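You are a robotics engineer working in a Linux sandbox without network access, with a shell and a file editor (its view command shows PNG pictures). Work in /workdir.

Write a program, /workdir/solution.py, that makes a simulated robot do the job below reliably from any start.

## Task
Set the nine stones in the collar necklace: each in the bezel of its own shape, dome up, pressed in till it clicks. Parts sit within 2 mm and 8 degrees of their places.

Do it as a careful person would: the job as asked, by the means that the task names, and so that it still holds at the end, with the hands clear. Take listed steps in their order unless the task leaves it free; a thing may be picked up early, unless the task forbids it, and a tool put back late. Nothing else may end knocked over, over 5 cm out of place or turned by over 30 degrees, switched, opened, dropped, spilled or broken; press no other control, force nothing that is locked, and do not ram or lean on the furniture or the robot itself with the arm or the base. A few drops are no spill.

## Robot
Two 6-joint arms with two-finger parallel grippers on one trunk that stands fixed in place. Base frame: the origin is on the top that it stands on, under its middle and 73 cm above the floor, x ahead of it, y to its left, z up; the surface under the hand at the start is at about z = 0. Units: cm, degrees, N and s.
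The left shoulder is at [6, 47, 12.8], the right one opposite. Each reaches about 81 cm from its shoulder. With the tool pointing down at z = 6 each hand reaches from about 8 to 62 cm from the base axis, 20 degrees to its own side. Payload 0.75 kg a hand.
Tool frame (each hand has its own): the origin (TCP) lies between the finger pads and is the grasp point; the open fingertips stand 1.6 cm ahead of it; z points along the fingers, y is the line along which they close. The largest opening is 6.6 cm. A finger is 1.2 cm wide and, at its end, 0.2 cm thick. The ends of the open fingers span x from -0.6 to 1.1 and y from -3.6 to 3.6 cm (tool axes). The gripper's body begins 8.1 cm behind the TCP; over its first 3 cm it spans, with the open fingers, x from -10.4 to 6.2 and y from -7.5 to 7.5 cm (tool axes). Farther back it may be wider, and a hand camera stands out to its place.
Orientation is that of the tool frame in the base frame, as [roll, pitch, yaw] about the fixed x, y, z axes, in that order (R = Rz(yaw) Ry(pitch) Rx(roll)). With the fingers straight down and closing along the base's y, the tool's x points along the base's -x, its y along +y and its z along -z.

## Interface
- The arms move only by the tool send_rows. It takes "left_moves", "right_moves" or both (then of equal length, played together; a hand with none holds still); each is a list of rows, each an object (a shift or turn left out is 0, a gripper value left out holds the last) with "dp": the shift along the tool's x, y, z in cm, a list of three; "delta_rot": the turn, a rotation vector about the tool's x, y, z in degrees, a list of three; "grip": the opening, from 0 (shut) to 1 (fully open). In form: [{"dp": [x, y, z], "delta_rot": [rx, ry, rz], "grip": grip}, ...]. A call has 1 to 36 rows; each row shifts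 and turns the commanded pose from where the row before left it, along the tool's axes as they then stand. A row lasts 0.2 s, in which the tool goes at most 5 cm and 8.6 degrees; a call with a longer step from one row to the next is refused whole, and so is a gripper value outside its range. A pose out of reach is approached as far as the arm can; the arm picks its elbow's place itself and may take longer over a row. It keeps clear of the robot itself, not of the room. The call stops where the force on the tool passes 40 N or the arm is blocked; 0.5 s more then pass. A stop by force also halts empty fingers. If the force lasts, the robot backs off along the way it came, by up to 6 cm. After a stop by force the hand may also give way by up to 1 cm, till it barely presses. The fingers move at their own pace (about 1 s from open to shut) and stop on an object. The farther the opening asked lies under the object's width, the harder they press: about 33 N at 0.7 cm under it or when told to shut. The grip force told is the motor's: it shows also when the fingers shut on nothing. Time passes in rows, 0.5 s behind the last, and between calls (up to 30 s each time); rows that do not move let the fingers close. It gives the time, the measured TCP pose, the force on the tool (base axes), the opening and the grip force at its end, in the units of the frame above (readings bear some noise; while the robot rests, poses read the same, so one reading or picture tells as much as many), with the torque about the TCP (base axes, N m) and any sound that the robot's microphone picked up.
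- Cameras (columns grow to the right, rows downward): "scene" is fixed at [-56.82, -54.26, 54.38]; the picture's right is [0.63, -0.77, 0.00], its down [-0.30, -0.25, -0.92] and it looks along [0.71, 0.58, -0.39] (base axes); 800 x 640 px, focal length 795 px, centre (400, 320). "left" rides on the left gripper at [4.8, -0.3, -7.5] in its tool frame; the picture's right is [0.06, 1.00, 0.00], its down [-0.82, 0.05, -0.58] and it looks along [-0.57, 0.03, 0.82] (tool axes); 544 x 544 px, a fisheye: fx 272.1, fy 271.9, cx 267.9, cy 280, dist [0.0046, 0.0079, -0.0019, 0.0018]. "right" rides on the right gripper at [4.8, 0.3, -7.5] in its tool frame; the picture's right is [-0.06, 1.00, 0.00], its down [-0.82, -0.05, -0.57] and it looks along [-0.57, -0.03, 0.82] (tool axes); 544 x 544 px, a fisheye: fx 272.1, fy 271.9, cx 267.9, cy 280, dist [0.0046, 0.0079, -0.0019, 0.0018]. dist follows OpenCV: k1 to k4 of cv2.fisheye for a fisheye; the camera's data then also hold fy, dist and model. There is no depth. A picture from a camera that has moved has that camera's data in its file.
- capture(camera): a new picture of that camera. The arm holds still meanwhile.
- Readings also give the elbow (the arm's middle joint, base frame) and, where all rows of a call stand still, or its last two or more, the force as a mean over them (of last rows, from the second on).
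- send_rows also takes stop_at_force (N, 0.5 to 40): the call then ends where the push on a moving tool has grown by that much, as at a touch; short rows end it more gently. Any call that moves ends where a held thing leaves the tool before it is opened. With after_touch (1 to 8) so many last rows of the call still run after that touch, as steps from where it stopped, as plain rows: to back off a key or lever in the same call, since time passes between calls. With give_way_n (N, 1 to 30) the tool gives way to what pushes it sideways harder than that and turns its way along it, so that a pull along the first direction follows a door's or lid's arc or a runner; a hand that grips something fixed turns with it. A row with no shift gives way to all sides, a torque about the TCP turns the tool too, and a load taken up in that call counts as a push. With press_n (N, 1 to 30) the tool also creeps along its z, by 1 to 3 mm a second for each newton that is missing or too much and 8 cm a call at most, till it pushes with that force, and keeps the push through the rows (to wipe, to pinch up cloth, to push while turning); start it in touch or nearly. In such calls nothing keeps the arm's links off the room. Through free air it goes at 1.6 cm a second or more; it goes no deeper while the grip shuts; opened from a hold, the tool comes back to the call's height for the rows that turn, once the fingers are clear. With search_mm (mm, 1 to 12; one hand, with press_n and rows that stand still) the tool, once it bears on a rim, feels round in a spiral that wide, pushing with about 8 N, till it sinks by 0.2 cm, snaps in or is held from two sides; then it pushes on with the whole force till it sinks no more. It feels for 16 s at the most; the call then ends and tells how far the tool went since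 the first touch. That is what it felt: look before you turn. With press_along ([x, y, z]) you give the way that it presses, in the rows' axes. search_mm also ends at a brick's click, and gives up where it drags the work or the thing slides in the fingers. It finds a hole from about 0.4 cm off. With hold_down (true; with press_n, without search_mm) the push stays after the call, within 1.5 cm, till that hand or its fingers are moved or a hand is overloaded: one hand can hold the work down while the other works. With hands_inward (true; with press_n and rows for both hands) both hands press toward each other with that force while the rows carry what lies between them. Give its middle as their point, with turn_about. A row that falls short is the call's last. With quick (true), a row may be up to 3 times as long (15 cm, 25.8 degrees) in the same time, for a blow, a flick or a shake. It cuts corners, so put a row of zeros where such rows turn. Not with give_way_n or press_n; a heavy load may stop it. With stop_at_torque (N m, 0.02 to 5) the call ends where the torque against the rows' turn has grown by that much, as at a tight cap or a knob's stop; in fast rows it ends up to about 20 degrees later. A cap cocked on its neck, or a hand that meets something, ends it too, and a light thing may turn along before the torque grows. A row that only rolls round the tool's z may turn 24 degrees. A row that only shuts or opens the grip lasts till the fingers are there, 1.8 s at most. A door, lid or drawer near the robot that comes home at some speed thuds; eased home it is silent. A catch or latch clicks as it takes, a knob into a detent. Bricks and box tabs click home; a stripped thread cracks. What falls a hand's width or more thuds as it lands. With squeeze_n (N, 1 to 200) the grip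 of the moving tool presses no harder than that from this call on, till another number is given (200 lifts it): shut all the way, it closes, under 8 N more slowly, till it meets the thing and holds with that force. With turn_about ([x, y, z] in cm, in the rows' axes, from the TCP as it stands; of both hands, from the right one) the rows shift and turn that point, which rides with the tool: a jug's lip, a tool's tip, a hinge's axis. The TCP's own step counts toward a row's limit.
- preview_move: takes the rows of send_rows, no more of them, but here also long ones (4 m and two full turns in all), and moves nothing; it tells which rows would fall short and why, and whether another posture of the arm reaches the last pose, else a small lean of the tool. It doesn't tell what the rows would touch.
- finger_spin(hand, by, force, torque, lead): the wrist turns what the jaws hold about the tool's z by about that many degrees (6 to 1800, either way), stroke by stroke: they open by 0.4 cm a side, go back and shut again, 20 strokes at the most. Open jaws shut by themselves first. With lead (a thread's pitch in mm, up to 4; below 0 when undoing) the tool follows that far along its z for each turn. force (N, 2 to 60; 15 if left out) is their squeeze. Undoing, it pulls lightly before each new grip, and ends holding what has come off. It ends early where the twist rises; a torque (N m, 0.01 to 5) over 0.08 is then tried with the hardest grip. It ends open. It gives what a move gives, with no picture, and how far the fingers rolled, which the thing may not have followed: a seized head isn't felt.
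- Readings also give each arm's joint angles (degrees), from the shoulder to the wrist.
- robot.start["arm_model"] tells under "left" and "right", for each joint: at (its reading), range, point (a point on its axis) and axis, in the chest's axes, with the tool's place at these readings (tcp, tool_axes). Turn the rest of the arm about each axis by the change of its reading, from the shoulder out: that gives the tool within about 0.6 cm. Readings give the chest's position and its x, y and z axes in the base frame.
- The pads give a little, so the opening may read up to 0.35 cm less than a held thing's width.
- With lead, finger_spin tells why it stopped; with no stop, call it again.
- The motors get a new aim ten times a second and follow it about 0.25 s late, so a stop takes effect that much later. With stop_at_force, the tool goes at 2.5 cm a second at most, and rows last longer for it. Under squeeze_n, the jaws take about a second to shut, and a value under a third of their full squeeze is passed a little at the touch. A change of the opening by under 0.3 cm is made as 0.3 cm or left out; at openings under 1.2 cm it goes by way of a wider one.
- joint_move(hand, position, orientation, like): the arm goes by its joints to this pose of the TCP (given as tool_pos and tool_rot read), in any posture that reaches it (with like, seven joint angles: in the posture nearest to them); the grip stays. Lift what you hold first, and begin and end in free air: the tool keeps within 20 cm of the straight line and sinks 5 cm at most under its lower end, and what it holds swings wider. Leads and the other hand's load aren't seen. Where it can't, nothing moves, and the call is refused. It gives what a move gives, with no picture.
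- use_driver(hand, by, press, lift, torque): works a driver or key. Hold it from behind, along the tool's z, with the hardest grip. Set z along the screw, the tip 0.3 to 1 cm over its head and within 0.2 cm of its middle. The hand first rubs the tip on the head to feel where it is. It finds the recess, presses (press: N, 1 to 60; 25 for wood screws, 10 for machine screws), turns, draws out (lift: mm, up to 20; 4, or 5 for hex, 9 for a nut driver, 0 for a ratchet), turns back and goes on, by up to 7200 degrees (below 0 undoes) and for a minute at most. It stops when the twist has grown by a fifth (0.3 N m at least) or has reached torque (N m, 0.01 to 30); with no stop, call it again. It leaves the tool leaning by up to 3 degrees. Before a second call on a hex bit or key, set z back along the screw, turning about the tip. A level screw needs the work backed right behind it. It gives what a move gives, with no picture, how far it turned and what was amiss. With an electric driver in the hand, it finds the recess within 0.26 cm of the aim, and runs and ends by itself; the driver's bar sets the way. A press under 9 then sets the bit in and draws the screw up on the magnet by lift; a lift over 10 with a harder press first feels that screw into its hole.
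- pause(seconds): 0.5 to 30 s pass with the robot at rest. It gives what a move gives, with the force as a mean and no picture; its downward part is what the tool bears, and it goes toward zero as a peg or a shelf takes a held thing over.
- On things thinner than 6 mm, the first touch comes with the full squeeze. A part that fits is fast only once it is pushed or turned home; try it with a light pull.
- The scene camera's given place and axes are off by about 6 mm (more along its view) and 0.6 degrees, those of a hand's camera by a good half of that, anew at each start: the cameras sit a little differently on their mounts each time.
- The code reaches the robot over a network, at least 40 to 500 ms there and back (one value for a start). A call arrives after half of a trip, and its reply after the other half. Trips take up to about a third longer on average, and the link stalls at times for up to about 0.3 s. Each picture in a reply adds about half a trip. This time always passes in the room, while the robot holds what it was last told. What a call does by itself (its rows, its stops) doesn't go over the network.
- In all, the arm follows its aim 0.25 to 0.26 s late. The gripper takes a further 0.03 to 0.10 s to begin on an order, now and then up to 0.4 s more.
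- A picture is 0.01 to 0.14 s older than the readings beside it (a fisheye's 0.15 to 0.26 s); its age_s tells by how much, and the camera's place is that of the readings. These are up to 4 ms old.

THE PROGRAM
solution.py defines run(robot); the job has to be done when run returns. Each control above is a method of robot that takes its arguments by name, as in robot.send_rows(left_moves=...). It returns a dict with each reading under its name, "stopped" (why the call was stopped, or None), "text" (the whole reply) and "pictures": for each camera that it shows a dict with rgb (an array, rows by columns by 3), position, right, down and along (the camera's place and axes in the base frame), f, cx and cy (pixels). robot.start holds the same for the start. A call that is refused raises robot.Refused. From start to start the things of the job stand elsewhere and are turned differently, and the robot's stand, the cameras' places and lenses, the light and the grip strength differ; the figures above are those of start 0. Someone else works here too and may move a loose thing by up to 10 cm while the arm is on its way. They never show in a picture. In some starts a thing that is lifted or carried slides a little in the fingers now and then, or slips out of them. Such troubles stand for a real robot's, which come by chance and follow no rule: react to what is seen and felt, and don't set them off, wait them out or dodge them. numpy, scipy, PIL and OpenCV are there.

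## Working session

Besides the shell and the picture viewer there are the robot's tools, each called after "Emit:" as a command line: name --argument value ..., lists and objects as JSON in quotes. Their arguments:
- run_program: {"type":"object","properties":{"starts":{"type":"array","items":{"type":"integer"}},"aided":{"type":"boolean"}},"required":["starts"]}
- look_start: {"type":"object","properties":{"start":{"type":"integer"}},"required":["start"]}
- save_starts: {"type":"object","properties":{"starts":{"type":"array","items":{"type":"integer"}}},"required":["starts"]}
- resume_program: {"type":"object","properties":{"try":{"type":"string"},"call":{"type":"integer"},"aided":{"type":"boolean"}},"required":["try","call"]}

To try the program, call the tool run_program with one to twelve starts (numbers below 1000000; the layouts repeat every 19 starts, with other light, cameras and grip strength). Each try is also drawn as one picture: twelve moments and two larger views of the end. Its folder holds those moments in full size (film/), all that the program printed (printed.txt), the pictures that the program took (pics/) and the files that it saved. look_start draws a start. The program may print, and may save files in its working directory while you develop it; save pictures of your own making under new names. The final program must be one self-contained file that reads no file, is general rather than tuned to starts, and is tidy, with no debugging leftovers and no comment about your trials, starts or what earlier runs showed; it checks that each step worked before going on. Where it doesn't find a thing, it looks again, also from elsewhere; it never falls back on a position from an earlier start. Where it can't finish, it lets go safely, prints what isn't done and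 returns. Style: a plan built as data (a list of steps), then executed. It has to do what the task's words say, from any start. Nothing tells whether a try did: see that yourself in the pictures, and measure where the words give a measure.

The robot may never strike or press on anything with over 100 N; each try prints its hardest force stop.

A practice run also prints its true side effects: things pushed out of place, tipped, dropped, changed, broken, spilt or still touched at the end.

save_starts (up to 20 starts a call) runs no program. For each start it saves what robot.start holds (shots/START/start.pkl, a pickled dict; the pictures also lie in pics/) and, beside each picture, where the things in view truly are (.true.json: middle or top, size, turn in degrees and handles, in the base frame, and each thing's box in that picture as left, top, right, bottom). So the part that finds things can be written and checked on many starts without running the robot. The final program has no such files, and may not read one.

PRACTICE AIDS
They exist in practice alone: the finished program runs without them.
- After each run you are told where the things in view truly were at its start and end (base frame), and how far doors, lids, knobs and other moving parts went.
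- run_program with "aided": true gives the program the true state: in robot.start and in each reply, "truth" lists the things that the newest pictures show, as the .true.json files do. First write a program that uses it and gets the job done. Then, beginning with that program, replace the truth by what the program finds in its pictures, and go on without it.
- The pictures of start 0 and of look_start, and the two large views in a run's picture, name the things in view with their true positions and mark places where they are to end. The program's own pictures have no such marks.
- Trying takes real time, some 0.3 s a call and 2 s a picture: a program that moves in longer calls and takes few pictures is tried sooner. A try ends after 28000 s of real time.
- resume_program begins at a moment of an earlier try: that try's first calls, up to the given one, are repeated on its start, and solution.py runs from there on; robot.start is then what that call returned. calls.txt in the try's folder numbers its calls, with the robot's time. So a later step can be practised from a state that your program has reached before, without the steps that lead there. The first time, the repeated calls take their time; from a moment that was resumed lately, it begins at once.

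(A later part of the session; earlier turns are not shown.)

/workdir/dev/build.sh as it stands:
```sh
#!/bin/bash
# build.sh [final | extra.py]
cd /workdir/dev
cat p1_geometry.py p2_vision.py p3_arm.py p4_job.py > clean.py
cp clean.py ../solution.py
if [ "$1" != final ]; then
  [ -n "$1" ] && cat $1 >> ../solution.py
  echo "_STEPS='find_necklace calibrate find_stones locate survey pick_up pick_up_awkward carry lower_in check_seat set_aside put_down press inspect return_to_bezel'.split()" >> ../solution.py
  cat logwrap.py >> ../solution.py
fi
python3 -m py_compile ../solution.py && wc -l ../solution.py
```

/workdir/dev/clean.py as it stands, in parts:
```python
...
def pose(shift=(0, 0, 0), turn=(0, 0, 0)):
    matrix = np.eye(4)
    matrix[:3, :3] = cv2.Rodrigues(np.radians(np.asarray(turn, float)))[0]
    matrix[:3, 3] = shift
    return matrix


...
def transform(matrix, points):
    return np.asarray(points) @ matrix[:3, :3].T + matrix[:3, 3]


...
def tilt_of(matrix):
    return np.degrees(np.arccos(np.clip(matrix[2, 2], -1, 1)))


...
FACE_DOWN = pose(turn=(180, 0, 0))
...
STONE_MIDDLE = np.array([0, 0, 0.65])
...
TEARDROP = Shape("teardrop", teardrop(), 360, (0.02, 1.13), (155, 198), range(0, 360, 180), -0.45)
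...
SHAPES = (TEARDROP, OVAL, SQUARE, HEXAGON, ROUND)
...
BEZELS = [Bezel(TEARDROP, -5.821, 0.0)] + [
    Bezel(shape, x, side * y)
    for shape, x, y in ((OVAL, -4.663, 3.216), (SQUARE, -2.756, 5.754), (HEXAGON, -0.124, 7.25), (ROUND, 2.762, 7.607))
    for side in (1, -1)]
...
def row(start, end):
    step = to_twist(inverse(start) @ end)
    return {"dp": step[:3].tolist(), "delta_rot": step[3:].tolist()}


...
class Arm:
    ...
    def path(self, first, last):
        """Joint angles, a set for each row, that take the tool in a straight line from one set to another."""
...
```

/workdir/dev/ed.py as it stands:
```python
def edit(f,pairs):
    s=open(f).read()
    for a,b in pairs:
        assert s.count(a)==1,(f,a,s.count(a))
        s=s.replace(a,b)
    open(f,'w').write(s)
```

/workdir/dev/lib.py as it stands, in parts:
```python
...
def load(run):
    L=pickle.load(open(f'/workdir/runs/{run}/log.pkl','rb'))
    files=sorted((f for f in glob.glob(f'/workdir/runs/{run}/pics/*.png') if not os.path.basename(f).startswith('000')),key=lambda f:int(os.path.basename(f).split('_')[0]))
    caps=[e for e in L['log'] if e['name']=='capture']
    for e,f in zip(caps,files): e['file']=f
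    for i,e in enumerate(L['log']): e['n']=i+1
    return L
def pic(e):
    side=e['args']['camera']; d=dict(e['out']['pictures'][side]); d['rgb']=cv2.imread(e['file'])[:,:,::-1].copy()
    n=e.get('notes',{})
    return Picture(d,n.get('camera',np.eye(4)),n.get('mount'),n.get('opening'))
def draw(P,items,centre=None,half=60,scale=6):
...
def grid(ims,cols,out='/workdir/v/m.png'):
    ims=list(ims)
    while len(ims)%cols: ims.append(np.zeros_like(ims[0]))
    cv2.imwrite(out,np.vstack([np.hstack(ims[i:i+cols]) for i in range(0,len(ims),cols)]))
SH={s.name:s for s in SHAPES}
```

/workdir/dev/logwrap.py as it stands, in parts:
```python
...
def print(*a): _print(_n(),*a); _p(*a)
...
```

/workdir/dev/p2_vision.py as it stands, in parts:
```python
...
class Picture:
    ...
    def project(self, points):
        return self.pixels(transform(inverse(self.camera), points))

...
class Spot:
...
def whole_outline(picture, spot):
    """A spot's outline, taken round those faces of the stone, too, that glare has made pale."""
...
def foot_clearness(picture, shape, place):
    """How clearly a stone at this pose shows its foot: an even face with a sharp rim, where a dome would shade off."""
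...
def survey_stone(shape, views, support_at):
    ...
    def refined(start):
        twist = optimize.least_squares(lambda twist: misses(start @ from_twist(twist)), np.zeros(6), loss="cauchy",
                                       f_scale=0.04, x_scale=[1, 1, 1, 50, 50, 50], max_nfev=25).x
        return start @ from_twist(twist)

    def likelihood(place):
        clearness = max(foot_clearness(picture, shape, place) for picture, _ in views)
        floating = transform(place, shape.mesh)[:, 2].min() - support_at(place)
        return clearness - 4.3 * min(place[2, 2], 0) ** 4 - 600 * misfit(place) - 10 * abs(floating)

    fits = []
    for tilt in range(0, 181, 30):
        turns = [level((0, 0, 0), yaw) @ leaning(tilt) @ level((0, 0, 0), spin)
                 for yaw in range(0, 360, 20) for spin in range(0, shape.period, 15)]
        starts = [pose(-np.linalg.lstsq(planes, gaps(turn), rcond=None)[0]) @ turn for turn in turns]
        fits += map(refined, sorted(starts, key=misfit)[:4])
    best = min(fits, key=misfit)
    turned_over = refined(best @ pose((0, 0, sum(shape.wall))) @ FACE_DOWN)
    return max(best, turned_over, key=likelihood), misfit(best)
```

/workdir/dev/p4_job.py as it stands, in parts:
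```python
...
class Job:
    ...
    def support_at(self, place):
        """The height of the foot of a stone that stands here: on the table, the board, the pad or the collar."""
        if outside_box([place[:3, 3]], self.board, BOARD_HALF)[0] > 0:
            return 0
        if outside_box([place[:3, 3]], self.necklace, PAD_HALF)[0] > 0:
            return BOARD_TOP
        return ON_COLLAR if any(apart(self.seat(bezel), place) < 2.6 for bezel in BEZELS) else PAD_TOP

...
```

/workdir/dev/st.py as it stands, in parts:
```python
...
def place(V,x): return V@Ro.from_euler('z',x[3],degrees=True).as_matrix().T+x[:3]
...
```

View /workdir/v/m.png

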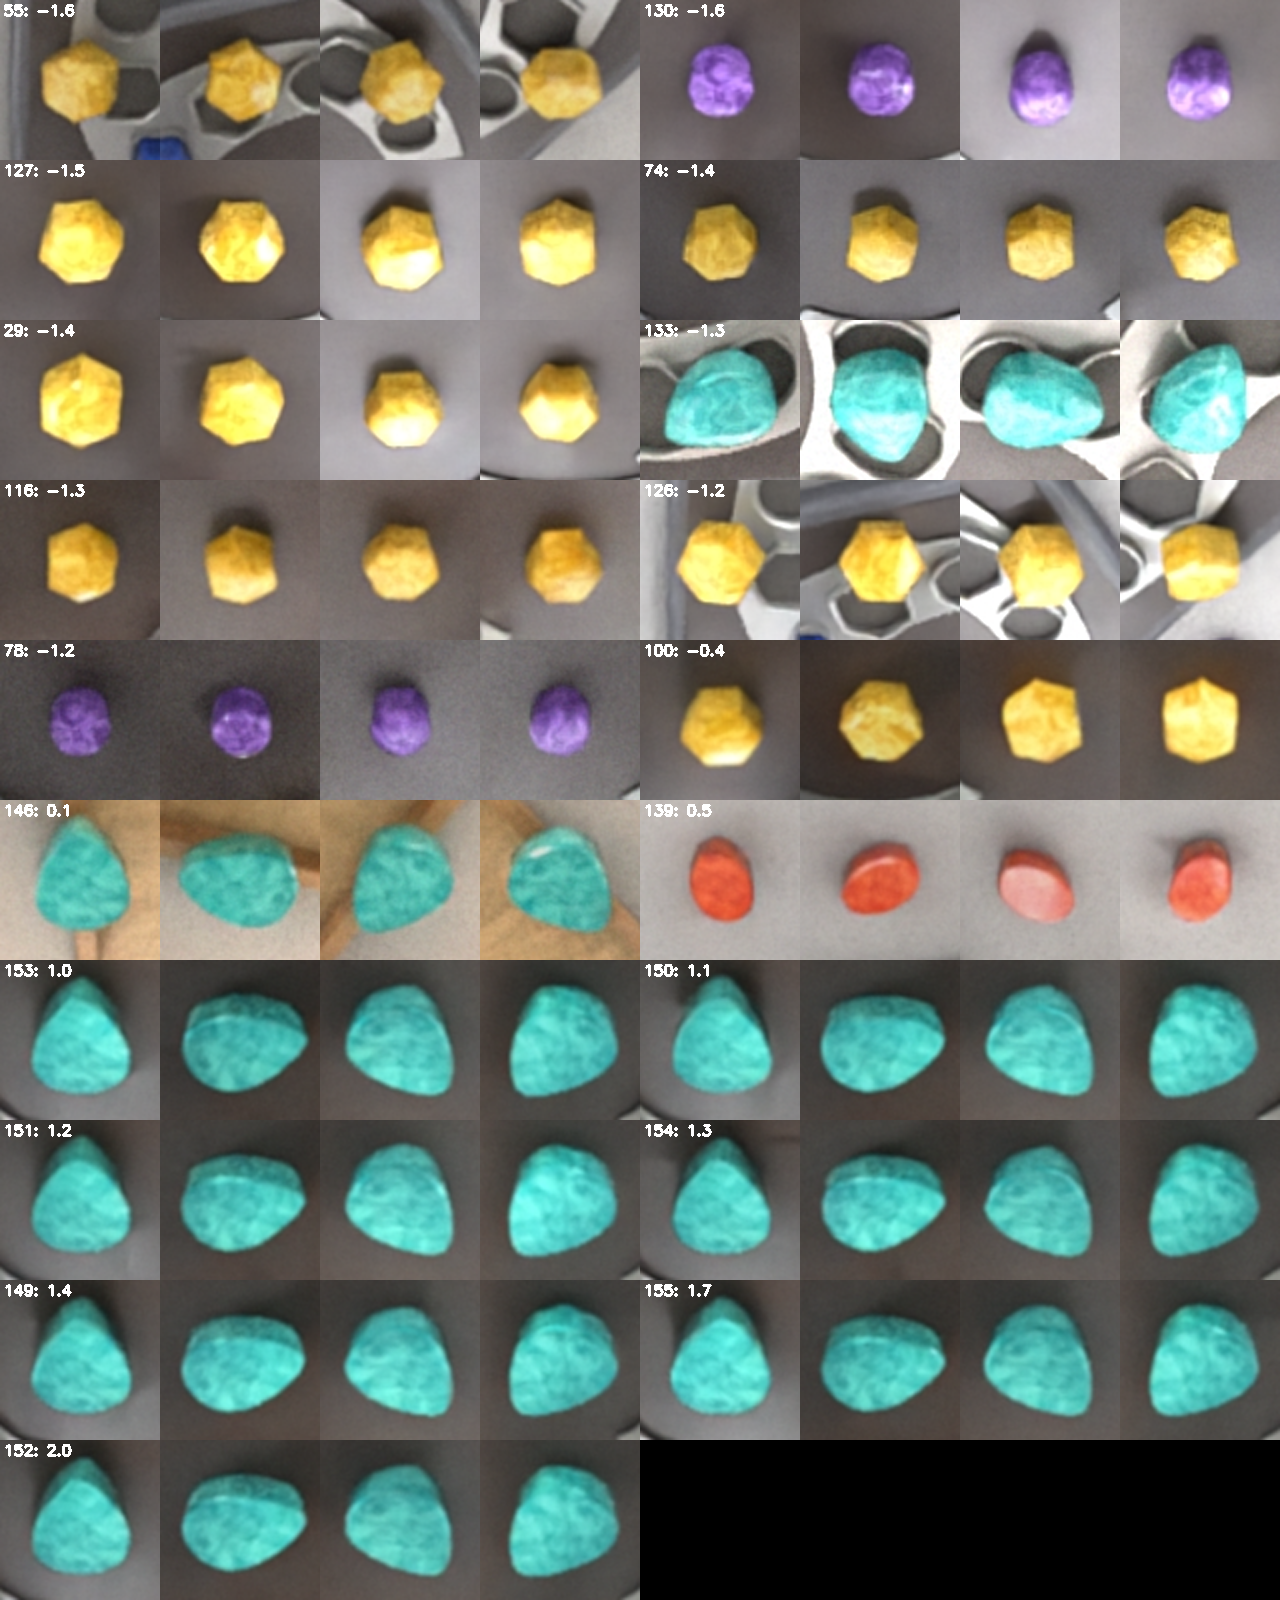

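```bash
cd /workdir/dev && python3 - <<'EOF'
from ed import edit
edit('p2_vision.py',[
('''    def likelihood(place):
        clearness = max(foot_clearness(picture, shape, place) for picture, _ in views)
        floating = transform(place, shape.mesh)[:, 2].min() - support_at(place)
        return clearness - 4.3 * min(place[2, 2], 0) ** 4 - 600 * misfit(place) - 10 * abs(floating)

''',''),
('''    turned_over = refined(best @ pose((0, 0, sum(shape.wall))) @ FACE_DOWN)
    return max''','''    turned_over = refined(best @ pose((0, 0, sum(shape.wall))) @ FACE_DOWN)

    def likelihood(place):
        clearness = max(foot_clearness(picture, shape, place) for picture, _ in views)
        floating = transform(place, shape.mesh)[:, 2].min() - support_at(best @ pose(STONE_MIDDLE))
        return clearness - 4.3 * min(place[2, 2], 0) ** 4 - 600 * misfit(place) - 10 * abs(floating)

    return max'''),
])
EOF
cat > x7.py <<'EOF'


# ---- development: the survey is misled, so that stones get turned upside down
_rng=np.random.default_rng()
_mode={s:m for s,m in zip(SHAPES,['blind']+list(_rng.permutation(['blind','once','once',None])))}
if _rng.random()<0.5: _mode[TEARDROP]='once'
_job=[None]
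_init=Job.__init__
def _init2(self,robot):
    _init(self,robot); _job[0]=self
    for s in SHAPES:
        if _mode[s]: self.setbacks[next(b for b in BEZELS if b.shape is s)]+=1
    print('INJECT',{s.name:str(m) for s,m in _mode.items()})
Job.__init__=_init2
_survey=survey_stone; _was_down=set()
def survey_stone(shape,views,support_at):
    seen,misfit=_survey(shape,views,support_at)
    twin=seen@pose((0,0,sum(shape.wall)))@FACE_DOWN
    if _mode[shape]=='once' and tilt_of(seen)>160: _mode[shape]=None; print('INJECT over for',shape.name)
    if _mode[shape]=='blind' and sum(_job[0].vain_presses[b] for b in BEZELS if b.shape is shape)>=2: _mode[shape]=None; print('INJECT over for',shape.name)
    if _mode[shape]:
        for b in BEZELS:
            if b.shape is shape and not _job[0].vain_presses[b]: _job[0].setbacks[b]=min(_job[0].setbacks[b],1)
        return twin,misfit
    return seen,misfit
EOF
./build.sh x7.py; awk 'length>120' p*.py
```

```text
1646 ../solution.py
```

Emit:
run_program --starts '[190008,114014,19001,57009]'

```text
start 190008: the program ran to its end; ended at 2783 s after 1902 calls; force stops 0; side effects: none; picture: runs/026_start190008/film.png
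truly, at the start (base frame, cm): teardrop stone middle [22.5, -12.0, 1.6], turned -55.0 degrees; oval stone middle [20.9, 30.8, 1.6], turned 39.0 degrees; oval stone middle [17.4, -4.4, 1.6], turned -178.0 degrees; square stone middle [27.9, -10.3, 1.6], turned -65.0 degrees; square stone middle [13.4, 34.1, 1.6], turned -137.0 degrees; hexagonal stone middle [26.6, 24.5, 1.6], turned 174.0 degrees; hexagonal stone middle [28.1, -5.1, 1.6], turned -23.0 degrees; round stone middle [31.5, 24.0, 1.6], turned 13.0 degrees; round stone middle [15.0, -12.5, 1.6], turned -90.0 degrees; collar necklace middle [22.5, 9.5, 1.9], turned -90.0 degrees; grey bead board middle [22.5, 9.5, 0.6], turned -90.0 degrees
truly, at the end (base frame, cm): teardrop stone middle [16.7, 9.5, 3.3], turned -90.0 degrees; oval stone middle [17.8, 6.3, 3.3], turned -91.0 degrees; oval stone middle [17.4, -4.4, 1.6], turned -178.0 degrees; square stone middle [19.7, 3.8, 3.3], turned -91.0 degrees; square stone middle [19.7, 15.3, 3.3], turned -90.0 degrees; hexagonal stone middle [22.4, 16.7, 3.3], turned 30.0 degrees; hexagonal stone middle [22.4, 2.3, 3.3], turned -29.0 degrees; round stone middle [25.2, 17.1, 3.3], turned -143.0 degrees; round stone middle [25.2, 1.9, 3.3], turned -73.0 degrees; collar necklace middle [22.5, 9.5, 1.9], turned -90.0 degrees; grey bead board middle [22.5, 9.5, 0.6], turned -90.0 degrees
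] tilt 3 towards 91 misfit 0.024
#1015 t=1468 Setback: the round stone didn't click.
#1054 t=1520 survey round 4 views; middle [24.72  6.89  3.22] tilt 0 towards -34 misfit 0.019
#1090 t=1569 Setback: the round stone didn't click.
#1102 t=1591 Setback: the grip on the round stone failed.
#1132 t=1637 INJECT over for round
#1132 t=1637 survey round 5 views; middle [24.96 16.96  3.42] tilt 6 towards -44 misfit 0.022
#1167 t=1687 Setback: the round stone didn't click.
#1206 t=1739 survey round 4 views; middle [24.71  6.87  3.26] tilt 180 towards -131 misfit 0.020
#1206 t=1739 Setback: the round stone lies awkwardly.
#1250 t=1803 survey round 5 views; middle [24.92  6.78  3.25] tilt 91 towards -135 misfit 0.020
#1250 t=1803 Setback: the round stone lies awkwardly.
#1289 t=1862 survey round 4 views; middle [24.81  6.94  3.  ] tilt 2 towards 39 misfit 0.019
#1349 t=1947 survey teardrop 5 views; middle [ 22.28 -12.27   1.36] tilt 179 towards 37 misfit 0.019
#1349 t=1947 Setback: the teardrop stone lies awkwardly.
#1392 t=2018 INJECT over for teardrop
#1392 t=2018 survey teardrop 4 views; middle [22.22  5.56  3.11] tilt 179 towards 9 misfit 0.025
#1392 t=2018 Setback: the teardrop stone lies awkwardly.
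#1433 t=2079 survey teardrop 4 views; middle [26.2   7.27  3.14] tilt 179 towards -177 misfit 0.023
#1433 t=2079 Setback: the teardrop stone lies awkwardly.
#1478 t=2145 survey teardrop 5 views; middle [22.64  6.35  3.23] tilt 3 towards -133 misfit 0.028
#1516 t=2207 Setback: the teardrop stone didn't click.
#1557 t=2262 survey teardrop 4 views; middle [24.7   6.8   3.12] tilt 176 towards 94 misfit 0.026
#1557 t=2262 Setback: the teardrop stone lies awkwardly.
#1608 t=2341 survey teardrop 4 views; middle [25.01  8.21  3.11] tilt 179 towards -141 misfit 0.027
#1608 t=2341 Setback: the teardrop stone lies awkwardly.
#1657 t=2413 survey teardrop 5 views; middle [24.39  5.38  3.11] tilt 179 towards 75 misfit 0.024
#1657 t=2413 Setback: the teardrop stone lies awkwardly.
#1711 t=2496 survey teardrop 4 views; middle [24.99  6.6   3.52] tilt 91 towards 88 misfit 0.023
#1711 t=2496 Setback: the teardrop stone lies awkwardly.
#1764 t=2579 survey teardrop 4 views; middle [24.55  6.9   3.04] tilt 1 towards -40 misfit 0.017
#1862 t=2727 survey round 4 views; middle [ 14.79 -12.71   1.55] tilt 1 towards -24 misfit 0.015
#1902 t=2782 Not done: one oval bezel; it is empty.
#1902 t=2782 8 of 9 stones are set.
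#1902 t=2782 wall 4458 in pictures 1768 n 216 in moves 2554 clock 2782.4

start 114014: the program ran to its end; ended at 1886 s after 1644 calls; force stops 0; side effects: none; picture: runs/026_start114014/film.png
truly, at the start (base frame, cm): teardrop stone middle [32.0, -21.5, 1.6], turned 139.0 degrees; oval stone middle [21.0, 10.2, 1.6], turned 155.0 degrees; oval stone middle [24.4, -25.2, 1.6], turned -97.0 degrees; square stone middle [23.0, -19.3, 1.6], turned 152.0 degrees; square stone middle [11.6, 19.7, 1.6], turned -45.0 degrees; hexagonal stone middle [15.0, 11.4, 1.6], turned -149.0 degrees; hexagonal stone middle [15.5, -21.6, 1.6], turned -137.0 degrees; round stone middle [33.8, 15.9, 1.6], turned -63.0 degrees; round stone middle [15.0, -27.5, 1.6], turned -90.0 degrees
truly, at the end (base frame, cm): teardrop stone middle [16.8, -5.3, 3.3], turned -91.0 degrees; oval stone middle [21.1, 10.3, 1.6], turned 155.0 degrees; oval stone middle [24.8, -7.7, 3.1], turned 103.0 degrees; square stone middle [23.1, -19.2, 1.6], turned 152.0 degrees; square stone middle [11.7, 19.8, 1.6], turned -45.0 degrees; hexagonal stone middle [15.1, 11.5, 1.6], turned -149.0 degrees; hexagonal stone middle [15.6, -21.5, 1.6], turned -137.0 degrees; round stone middle [33.9, 16.0, 1.6], turned -63.0 degrees; round stone middle [15.1, -27.4, 1.6], turned -90.0 degrees
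ething.
#1419 t=1661 Setback: the right hand came down on something.
#1428 t=1671 Setback: the right hand came down on something.
#1435 t=1678 Setback: the right hand came down on something.
#1442 t=1684 Setback: the right hand came down on something.
#1449 t=1691 Setback: the right hand came down on something.
#1456 t=1698 Setback: the right hand came down on something.
#1463 t=1705 Setback: the right hand came down on something.
#1470 t=1711 Setback: the right hand came down on something.
#1477 t=1718 Setback: the right hand came down on something.
#1484 t=1725 Setback: the right hand came down on something.
#1491 t=1732 Setback: the right hand came down on something.
#1498 t=1739 Setback: the right hand came down on something.
#1505 t=1746 Setback: the right hand came down on something.
#1512 t=1752 Setback: the right hand came down on something.
#1519 t=1759 Setback: the right hand came down on something.
#1526 t=1766 Setback: the right hand came down on something.
#1533 t=1773 Setback: the right hand came down on something.
#1540 t=1780 Setback: the right hand came down on something.
#1547 t=1786 Setback: the right hand came down on something.
#1554 t=1793 Setback: the right hand came down on something.
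#1561 t=1800 Setback: the right hand came down on something.
#1568 t=1807 Setback: the right hand came down on something.
#1575 t=1814 Setback: the right hand came down on something.
#1582 t=1821 Setback: the right hand came down on something.
#1589 t=1827 Setback: the right hand came down on something.
#1596 t=1834 Setback: the right hand came down on something.
#1605 t=1844 Setback: the right hand came down on something.
#1612 t=1850 Setback: the right hand came down on something.
#1619 t=1857 Setback: the right hand came down on something.
#1626 t=1864 Setback: the right hand came down on something.
#1633 t=1871 Setback: the right hand came down on something.
#1640 t=1878 Setback: the right hand came down on something.
#1644 t=1886 Not done: one oval bezel; it is empty.
#1644 t=1886 Not done: one oval bezel; it is empty.
#1644 t=1886 Not done: one square bezel; it is empty.
#1644 t=1886 Not done: one square bezel; it is empty.
#1644 t=1886 Not done: one hexagonal bezel; it is empty.
#1644 t=1886 Not done: one hexagonal bezel; it is empty.
#1644 t=1886 Not done: one round bezel; it is empty.
#1644 t=1886 Not done: one round bezel; it is empty.
#1644 t=1886 1 of 9 stones are set.
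#1644 t=1886 wall 3026 in pictures 899 n 108 in moves 2024 clock 1886.1

start 19001: the program ran to its end; ended at 2371 s after 1605 calls; force stops 0; side effects: none; picture: runs/026_start19001/film.png
truly, at the start (base frame, cm): teardrop stone middle [32.6, -22.0, 1.6], turned -73.0 degrees; oval stone middle [25.1, 10.7, 1.6], turned 148.0 degrees; oval stone middle [18.4, -20.0, 1.6], turned -17.0 degrees; square stone middle [27.1, -26.9, 1.6], turned -30.0 degrees; square stone middle [17.7, 25.5, 0.7], turned -137.0 degrees; hexagonal stone middle [33.3, 11.7, 1.6], turned -4.0 degrees; hexagonal stone middle [22.9, -19.1, 1.6], turned 16.0 degrees; round stone middle [16.8, 9.0, 1.6], turned -34.0 degrees; round stone middle [19.3, -29.5, 1.6], turned 80.0 degrees
truly, at the end (base frame, cm): teardrop stone middle [25.2, -2.9, 3.1], turned 4.0 degrees; oval stone middle [17.8, -2.3, 3.3], turned -90.0 degrees; oval stone middle [17.8, -8.7, 3.3], turned 89.0 degrees; square stone middle [19.7, -11.2, 3.3], turned -90.0 degrees; square stone middle [19.7, 0.2, 3.3], turned 91.0 degrees; hexagonal stone middle [22.3, 1.7, 3.3], turned -30.0 degrees; hexagonal stone middle [22.4, -12.7, 3.3], turned 90.0 degrees; round stone middle [25.2, 2.1, 3.3], turned -47.0 degrees; round stone middle [25.2, -13.1, 3.3], turned -77.0 degrees
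#656 t=988 INJECT over for square
#656 t=988 survey square 4 views; middle [25.86 -8.45  3.12] tilt 178 towards 16 misfit 0.028
#656 t=988 Setback: the square stone lies awkwardly.
#702 t=1056 survey square 4 views; middle [25.83 -8.47  3.22] tilt 90 towards 81 misfit 0.030
#702 t=1056 Setback: the square stone lies awkwardly.
#748 t=1125 survey square 4 views; middle [25.64 -8.58  2.93] tilt 1 towards -178 misfit 0.016
#811 t=1216 survey hexagonal 5 views; middle [ 24.1  -19.74   1.37] tilt 176 towards -133 misfit 0.021
#811 t=1216 Setback: the hexagonal stone lies awkwardly.
#861 t=1296 survey hexagonal 4 views; middle [26.06 -8.13  3.31] tilt 88 towards -134 misfit 0.022
#861 t=1296 Setback: the hexagonal stone lies awkwardly.
#908 t=1368 INJECT over for hexagonal
#908 t=1368 survey hexagonal 4 views; middle [25.99 -8.37  3.21] tilt 174 towards 8 misfit 0.033
#908 t=1368 Setback: the hexagonal stone lies awkwardly.
#950 t=1431 survey hexagonal 4 views; middle [26.08 -8.58  3.38] tilt 89 towards 77 misfit 0.027
#950 t=1431 Setback: the hexagonal stone lies awkwardly.
#994 t=1496 survey hexagonal 4 views; middle [25.8 -8.5  2.9] tilt 1 towards -14 misfit 0.020
#1055 t=1581 survey round 5 views; middle [ 20.88 -30.28   1.41] tilt 179 towards -119 misfit 0.016
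#1055 t=1581 Setback: the round stone lies awkwardly.
#1104 t=1653 survey round 4 views; middle [26.12 -8.04  3.2 ] tilt 88 towards -76 misfit 0.017
#1104 t=1653 Setback: the round stone lies awkwardly.
#1149 t=1723 survey round 4 views; middle [25.8  -8.46  3.22] tilt 6 towards 3 misfit 0.032
#1185 t=1771 Setback: the round stone didn't click.
#1225 t=1826 survey round 4 views; middle [25.82 -8.42  3.19] tilt 5 towards 25 misfit 0.033
#1261 t=1875 Setback: the round stone didn't click.
#1304 t=1938 INJECT over for round
#1304 t=1938 survey round 4 views; middle [25.7  -8.45  3.23] tilt 94 towards 18 misfit 0.018
#1304 t=1938 Setback: the round stone lies awkwardly.
#1348 t=2005 survey round 4 views; middle [25.63 -8.59  2.94] tilt 1 towards 94 misfit 0.014
#1448 t=2149 survey square 5 views; middle [17.53 24.58  0.64] tilt 1 towards 158 misfit 0.018
#1508 t=2235 survey hexagonal 5 views; middle [33.51 11.4   1.43] tilt 0 towards 135 misfit 0.020
#1563 t=2313 survey round 4 views; middle [17.05  8.13  1.44] tilt 2 towards -17 misfit 0.013
#1605 t=2371 Not done: one teardrop bezel; it is empty.
#1605 t=2371 8 of 9 stones are set.
#1605 t=2371 wall 3681 in pictures 1312 n 166 in moves 2256 clock 2371.2

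start 57009: the program ran to its end; ended at 2118 s after 1590 calls; force stops 0; side effects: none; picture: runs/026_start57009/film.png
truly, at the start (base frame, cm): teardrop stone middle [19.8, -24.4, 1.6], turned 41.0 degrees; oval stone middle [20.8, 15.8, 1.6], turned 105.0 degrees; oval stone middle [14.2, -20.3, 1.6], turned 67.0 degrees; square stone middle [21.0, -19.6, 1.6], turned -159.0 degrees; square stone middle [11.8, 19.2, 1.6], turned -145.0 degrees; hexagonal stone middle [24.9, 11.9, 1.6], turned -178.0 degrees; hexagonal stone middle [30.0, -21.0, 1.6], turned -54.0 degrees; round stone middle [30.4, 14.7, 1.6], turned -4.0 degrees; round stone middle [15.0, -27.5, 1.6], turned -90.0 degrees; collar necklace middle [22.5, -5.5, 1.9], turned -90.0 degrees; grey bead board middle [22.5, -5.5, 0.6], turned -90.0 degrees
truly, at the end (base frame, cm): teardrop stone middle [16.7, -5.5, 3.3], turned -91.0 degrees; oval stone middle [17.8, -2.3, 3.3], turned -90.0 degrees; oval stone middle [17.8, -8.7, 3.3], turned -91.0 degrees; square stone middle [19.7, -11.2, 3.3], turned -90.0 degrees; square stone middle [19.7, 0.2, 3.3], turned -90.0 degrees; hexagonal stone middle [22.4, 1.7, 3.3], turned 149.0 degrees; hexagonal stone middle [22.4, -12.7, 3.3], turned -29.0 degrees; round stone middle [25.2, 2.1, 3.3], turned -79.0 degrees; round stone middle [25.3, -13.1, 3.3], turned -91.0 degrees
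76 -8.51  3.2 ] tilt 86 towards 53 misfit 0.028
#462 t=621 Setback: the oval stone lies awkwardly.
#512 t=690 survey oval 5 views; middle [24.91 -8.61  3.31] tilt 4 towards 87 misfit 0.034
#548 t=741 Setback: the oval stone didn't click.
#593 t=804 survey oval 5 views; middle [24.74 -8.29  3.31] tilt 5 towards -174 misfit 0.034
#630 t=857 Setback: the oval stone didn't click.
#691 t=946 INJECT over for oval
#691 t=946 survey oval 5 views; middle [25.05 -8.26  3.18] tilt 92 towards -89 misfit 0.036
#691 t=946 Setback: the oval stone lies awkwardly.
#742 t=1016 survey oval 5 views; middle [24.86 -8.15  3.05] tilt 1 towards -42 misfit 0.021
#801 t=1088 survey square 5 views; middle [ 20.83 -19.99   1.21] tilt 179 towards 171 misfit 0.023
#801 t=1088 Setback: the square stone lies awkwardly.
#861 t=1171 survey square 5 views; middle [25.34 -8.34  3.23] tilt 89 towards -158 misfit 0.025
#861 t=1171 Setback: the square stone lies awkwardly.
#910 t=1238 INJECT over for square
#910 t=1238 survey square 5 views; middle [24.96 -8.29  3.12] tilt 178 towards 107 misfit 0.018
#910 t=1238 Setback: the square stone lies awkwardly.
#964 t=1312 survey square 5 views; middle [24.65 -8.41  3.49] tilt 92 towards 71 misfit 0.026
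#964 t=1312 Setback: the square stone lies awkwardly.
#1028 t=1400 survey square 5 views; middle [24.77 -8.17  2.97] tilt 1 towards -48 misfit 0.019
#1140 t=1538 survey round 5 views; middle [ 14.8  -27.92   1.45] tilt 177 towards -150 misfit 0.018
#1140 t=1538 Setback: the round stone lies awkwardly.
#1195 t=1608 survey round 5 views; middle [25.13 -8.4   3.19] tilt 89 towards 161 misfit 0.020
#1195 t=1608 Setback: the round stone lies awkwardly.
#1240 t=1668 INJECT over for round
#1240 t=1668 survey round 5 views; middle [25.06 -8.4   3.26] tilt 178 towards 161 misfit 0.022
#1240 t=1668 Setback: the round stone lies awkwardly.
#1291 t=1737 survey round 5 views; middle [25.19 -8.23  3.17] tilt 89 towards 114 misfit 0.023
#1291 t=1737 Setback: the round stone lies awkwardly.
#1340 t=1803 survey round 5 views; middle [25.04 -8.47  2.94] tilt 1 towards -65 misfit 0.019
#1396 t=1876 survey oval 4 views; middle [20.73 15.24  1.49] tilt 1 towards 129 misfit 0.022
#1452 t=1946 survey square 4 views; middle [11.65 18.54  1.54] tilt 0 towards 110 misfit 0.022
#1550 t=2067 survey round 5 views; middle [30.44 14.32  1.37] tilt 1 towards -153 misfit 0.013
#1590 t=2118 9 of 9 stones are set.
#1590 t=2118 wall 3570 in pictures 1406 n 173 in moves 2056 clock 2117.8
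```

```bash
cd /workdir; for r in 114014 19001; do echo == $r; cut -c1-110 runs/026_start$r/printed.txt | grep -v "lies awkwardly" | head -32; done; echo == 190008; cut -c1-110 runs/026_start190008/printed.txt | grep -v "lies awkwardly" | head -26
```

```text
== 114014
#0 t=0 INJECT {'teardrop': 'once', 'oval': 'blind', 'square': 'once', 'hexagonal': 'None', 'round': 'once'}
#45 t=62 survey teardrop 5 views; middle [ 33.3  -21.3    1.27] tilt 180 towards 107 misfit 0.014
#89 t=118 survey teardrop 5 views; middle [24.74 -7.79  2.87] tilt 179 towards 20 misfit 0.014
#129 t=171 survey teardrop 4 views; middle [25.3  -8.36  3.51] tilt 89 towards -14 misfit 0.022
#171 t=224 INJECT over for teardrop
#171 t=224 survey teardrop 5 views; middle [25.54 -8.09  3.14] tilt 179 towards 140 misfit 0.024
#214 t=279 survey teardrop 5 views; middle [24.34 -8.71  3.11] tilt 178 towards 40 misfit 0.024
#259 t=339 survey teardrop 4 views; middle [25.72 -8.48  3.49] tilt 89 towards 35 misfit 0.035
#301 t=392 survey teardrop 5 views; middle [25.65 -8.25  3.01] tilt 1 towards -110 misfit 0.016
#315 t=412 Setback: the right arm didn't finish its move (stopped in row 4 (right hand): the held thing left t
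#341 t=446 survey teardrop 4 views; middle [24.23 -7.35  3.01] tilt 1 towards -98 misfit 0.015
#401 t=517 survey oval 5 views; middle [ 25.74 -25.31   1.32] tilt 180 towards -101 misfit 0.017
#447 t=577 survey oval 4 views; middle [26.06 -7.68  3.93] tilt 173 towards 156 misfit 0.059
#495 t=640 survey oval 4 views; middle [25.93 -7.54  3.32] tilt 179 towards 149 misfit 0.045
#541 t=700 survey oval 4 views; middle [25.85 -7.85  3.89] tilt 81 towards 95 misfit 0.054
#587 t=759 survey oval 4 views; middle [26.2  -7.78  3.98] tilt 165 towards 0 misfit 0.054
#635 t=823 survey oval 4 views; middle [26.03 -7.61  3.9 ] tilt 94 towards -95 misfit 0.055
#678 t=878 survey oval 3 views; middle [25.83 -8.66  4.3 ] tilt 179 towards 23 misfit 0.051
#688 t=896 Setback: the grip on the oval stone failed.
#711 t=922 Setback: the oval stone isn't where it was.
#737 t=953 survey oval 3 views; middle [25.73 -8.67  4.07] tilt 178 towards 103 misfit 0.058
#781 t=1011 survey oval 4 views; middle [26.23 -7.68  4.03] tilt 94 towards -93 misfit 0.061
#789 t=1022 Setback: the grip on the oval stone failed.
#815 t=1055 survey oval 3 views; middle [25.8  -6.23  3.54] tilt 48 towards 129 misfit 0.042
#858 t=1107 survey oval 3 views; middle [25.85 -8.26  3.99] tilt 10 towards -104 misfit 0.051
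#874 t=1131 Setback: the right hand came down on something.
#881 t=1137 Setback: the right hand came down on something.
#888 t=1144 Setback: the right hand came down on something.
#895 t=1151 Setback: the right hand came down on something.
#902 t=1158 Setback: the right hand came down on something.
#909 t=1164 Setback: the right hand came down on something.
#916 t=1171 Setback: the right hand came down on something.
== 19001
#0 t=0 INJECT {'teardrop': 'once', 'oval': 'None', 'square': 'once', 'hexagonal': 'once', 'round': 'blind'}
#45 t=72 survey teardrop 5 views; middle [ 33.8  -22.45   1.12] tilt 178 towards 65 misfit 0.022
#84 t=132 survey teardrop 4 views; middle [27.03 -8.62  2.79] tilt 179 towards 134 misfit 0.017
#126 t=194 survey teardrop 4 views; middle [26.26 -8.71  3.36] tilt 88 towards 101 misfit 0.027
#165 t=252 INJECT over for teardrop
#165 t=252 survey teardrop 4 views; middle [25.73 -3.63  3.07] tilt 179 towards -176 misfit 0.032
#207 t=315 survey teardrop 4 views; middle [ 24.99 -10.1    3.17] tilt 3 towards -82 misfit 0.024
#244 t=375 Setback: the teardrop stone didn't click.
#283 t=427 survey teardrop 4 views; middle [25.66 -3.57  3.03] tilt 179 towards 143 misfit 0.033
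#323 t=486 survey teardrop 4 views; middle [24.05 -8.57  3.06] tilt 178 towards 4 misfit 0.030
#364 t=547 survey teardrop 4 views; middle [27.75 -8.02  3.09] tilt 178 towards -97 misfit 0.035
#404 t=608 survey teardrop 4 views; middle [26.66 -9.91  3.07] tilt 179 towards -19 misfit 0.029
#443 t=666 survey teardrop 4 views; middle [27.03 -9.3   3.11] tilt 179 towards -149 misfit 0.037
#484 t=727 survey teardrop 4 views; middle [26.11 -8.28  3.4 ] tilt 91 towards 163 misfit 0.024
#568 t=853 survey square 5 views; middle [ 28.52 -27.45   1.17] tilt 178 towards -157 misfit 0.024
#615 t=925 survey square 4 views; middle [26.08 -8.32  3.23] tilt 91 towards -100 misfit 0.028
#656 t=988 INJECT over for square
#656 t=988 survey square 4 views; middle [25.86 -8.45  3.12] tilt 178 towards 16 misfit 0.028
#702 t=1056 survey square 4 views; middle [25.83 -8.47  3.22] tilt 90 towards 81 misfit 0.030
#748 t=1125 survey square 4 views; middle [25.64 -8.58  2.93] tilt 1 towards -178 misfit 0.016
#811 t=1216 survey hexagonal 5 views; middle [ 24.1  -19.74   1.37] tilt 176 towards -133 misfit 0.021
#861 t=1296 survey hexagonal 4 views; middle [26.06 -8.13  3.31] tilt 88 towards -134 misfit 0.022
#908 t=1368 INJECT over for hexagonal
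#908 t=1368 survey hexagonal 4 views; middle [25.99 -8.37  3.21] tilt 174 towards 8 misfit 0.033
#950 t=1431 survey hexagonal 4 views; middle [26.08 -8.58  3.38] tilt 89 towards 77 misfit 0.027
#994 t=1496 survey hexagonal 4 views; middle [25.8 -8.5  2.9] tilt 1 towards -14 misfit 0.020
#1055 t=1581 survey round 5 views; middle [ 20.88 -30.28   1.41] tilt 179 towards -119 misfit 0.016
#1104 t=1653 survey round 4 views; middle [26.12 -8.04  3.2 ] tilt 88 towards -76 misfit 0.017
#1149 t=1723 survey round 4 views; middle [25.8  -8.46  3.22] tilt 6 towards 3 misfit 0.032
#1185 t=1771 Setback: the round stone didn't click.
#1225 t=1826 survey round 4 views; middle [25.82 -8.42  3.19] tilt 5 towards 25 misfit 0.033
#1261 t=1875 Setback: the round stone didn't click.
== 190008
#0 t=0 INJECT {'teardrop': 'once', 'oval': 'once', 'square': 'once', 'hexagonal': 'None', 'round': 'blind'}
#47 t=74 survey square 5 views; middle [ 27.71 -10.55   1.34] tilt 177 towards 94 misfit 0.025
#92 t=148 survey square 4 views; middle [24.49  6.71  3.33] tilt 89 towards 26 misfit 0.020
#130 t=204 INJECT over for square
#130 t=204 survey square 4 views; middle [24.5   6.77  3.19] tilt 179 towards 77 misfit 0.021
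#171 t=266 survey square 4 views; middle [24.64  6.46  3.54] tilt 94 towards 70 misfit 0.024
#210 t=325 survey square 4 views; middle [24.56  6.74  3.05] tilt 0 towards -36 misfit 0.018
#270 t=407 survey oval 5 views; middle [20.38 30.61  1.33] tilt 179 towards -161 misfit 0.018
#314 t=472 survey oval 4 views; middle [25.41  7.14  3.6 ] tilt 152 towards -90 misfit 0.055
#363 t=546 INJECT over for oval
#363 t=546 survey oval 4 views; middle [24.86  6.9   3.59] tilt 165 towards -175 misfit 0.057
#406 t=609 survey oval 4 views; middle [25.06  7.39  4.43] tilt 94 towards -132 misfit 0.061
#415 t=629 Setback: the grip on the oval stone failed.
#441 t=669 survey oval 2 views; middle [24.52  6.74  3.83] tilt 84 towards -124 misfit 0.052
#481 t=728 survey oval 4 views; middle [24.87  6.62  4.01] tilt 4 towards 140 misfit 0.058
#489 t=740 Setback: the grip on the oval stone failed.
#515 t=778 survey oval 4 views; middle [25.02  6.55  3.73] tilt 11 towards 136 misfit 0.060
#554 t=832 survey oval 3 views; middle [24.73  6.87  3.2 ] tilt 2 towards 79 misfit 0.039
#558 t=835 Setback: the oval stone isn't where it was.
#580 t=867 survey oval 3 views; middle [24.77  6.94  3.31] tilt 2 towards 59 misfit 0.043
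#584 t=870 Setback: the oval stone isn't where it was.
#606 t=902 survey oval 3 views; middle [24.75  6.96  3.3 ] tilt 5 towards 72 misfit 0.041
#610 t=905 Setback: the oval stone isn't where it was.
#632 t=936 survey oval 3 views; middle [24.73  6.9   3.23] tilt 3 towards 157 misfit 0.041
#636 t=940 Setback: the oval stone isn't where it was.
#658 t=972 survey oval 3 views; middle [24.74  6.94  3.26] tilt 6 towards 74 misfit 0.041
```

```bash
cd /workdir && cat > dev/h6.py <<'EOF'
import sys
sys.path.insert(0,'/workdir/dev')
from lib import *
ims=[]
for a in sys.argv[1:]:
    run,ns=a.split(':'); L=load(run); log=L['log']
    for n in map(int,ns.split(',')):
        e=log[n-1]; name,p,m,v=e['surveys'][0]; row=[]
        i=n-1; caps=[]
        while log[i]['tag']=='survey':
            if log[i]['name']=='capture': caps.append(log[i])
            i-=1
        for c in caps[::-1][-5:]:
            P=pic(c); items=[]
            for cam,px,ol in v:
                if np.allclose(cam,P.camera): items.append((whole_outline(P,Spot(px,np.float32(ol))),(255,255,255),'hull'))
            items.append((P.project(transform(p,SH[name].mesh)),(0,255,0),'hull'))
            row.append(draw(P,items,P.project(transform(p,STONE_MIDDLE)),45,3))
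        while len(row)<5: row.append(np.zeros_like(row[0]))
        cv2.putText(row[0],'%s %d t%.0f'%(run[9:],n,tilt_of(p)),(3,15),0,.5,(255,255,255),2); ims+=row
grid(ims,5)
EOF
python3 dev/h6.py 026_start114014:447,541,858 026_start190008:314,580 && echo ok
```

```text
ok
```

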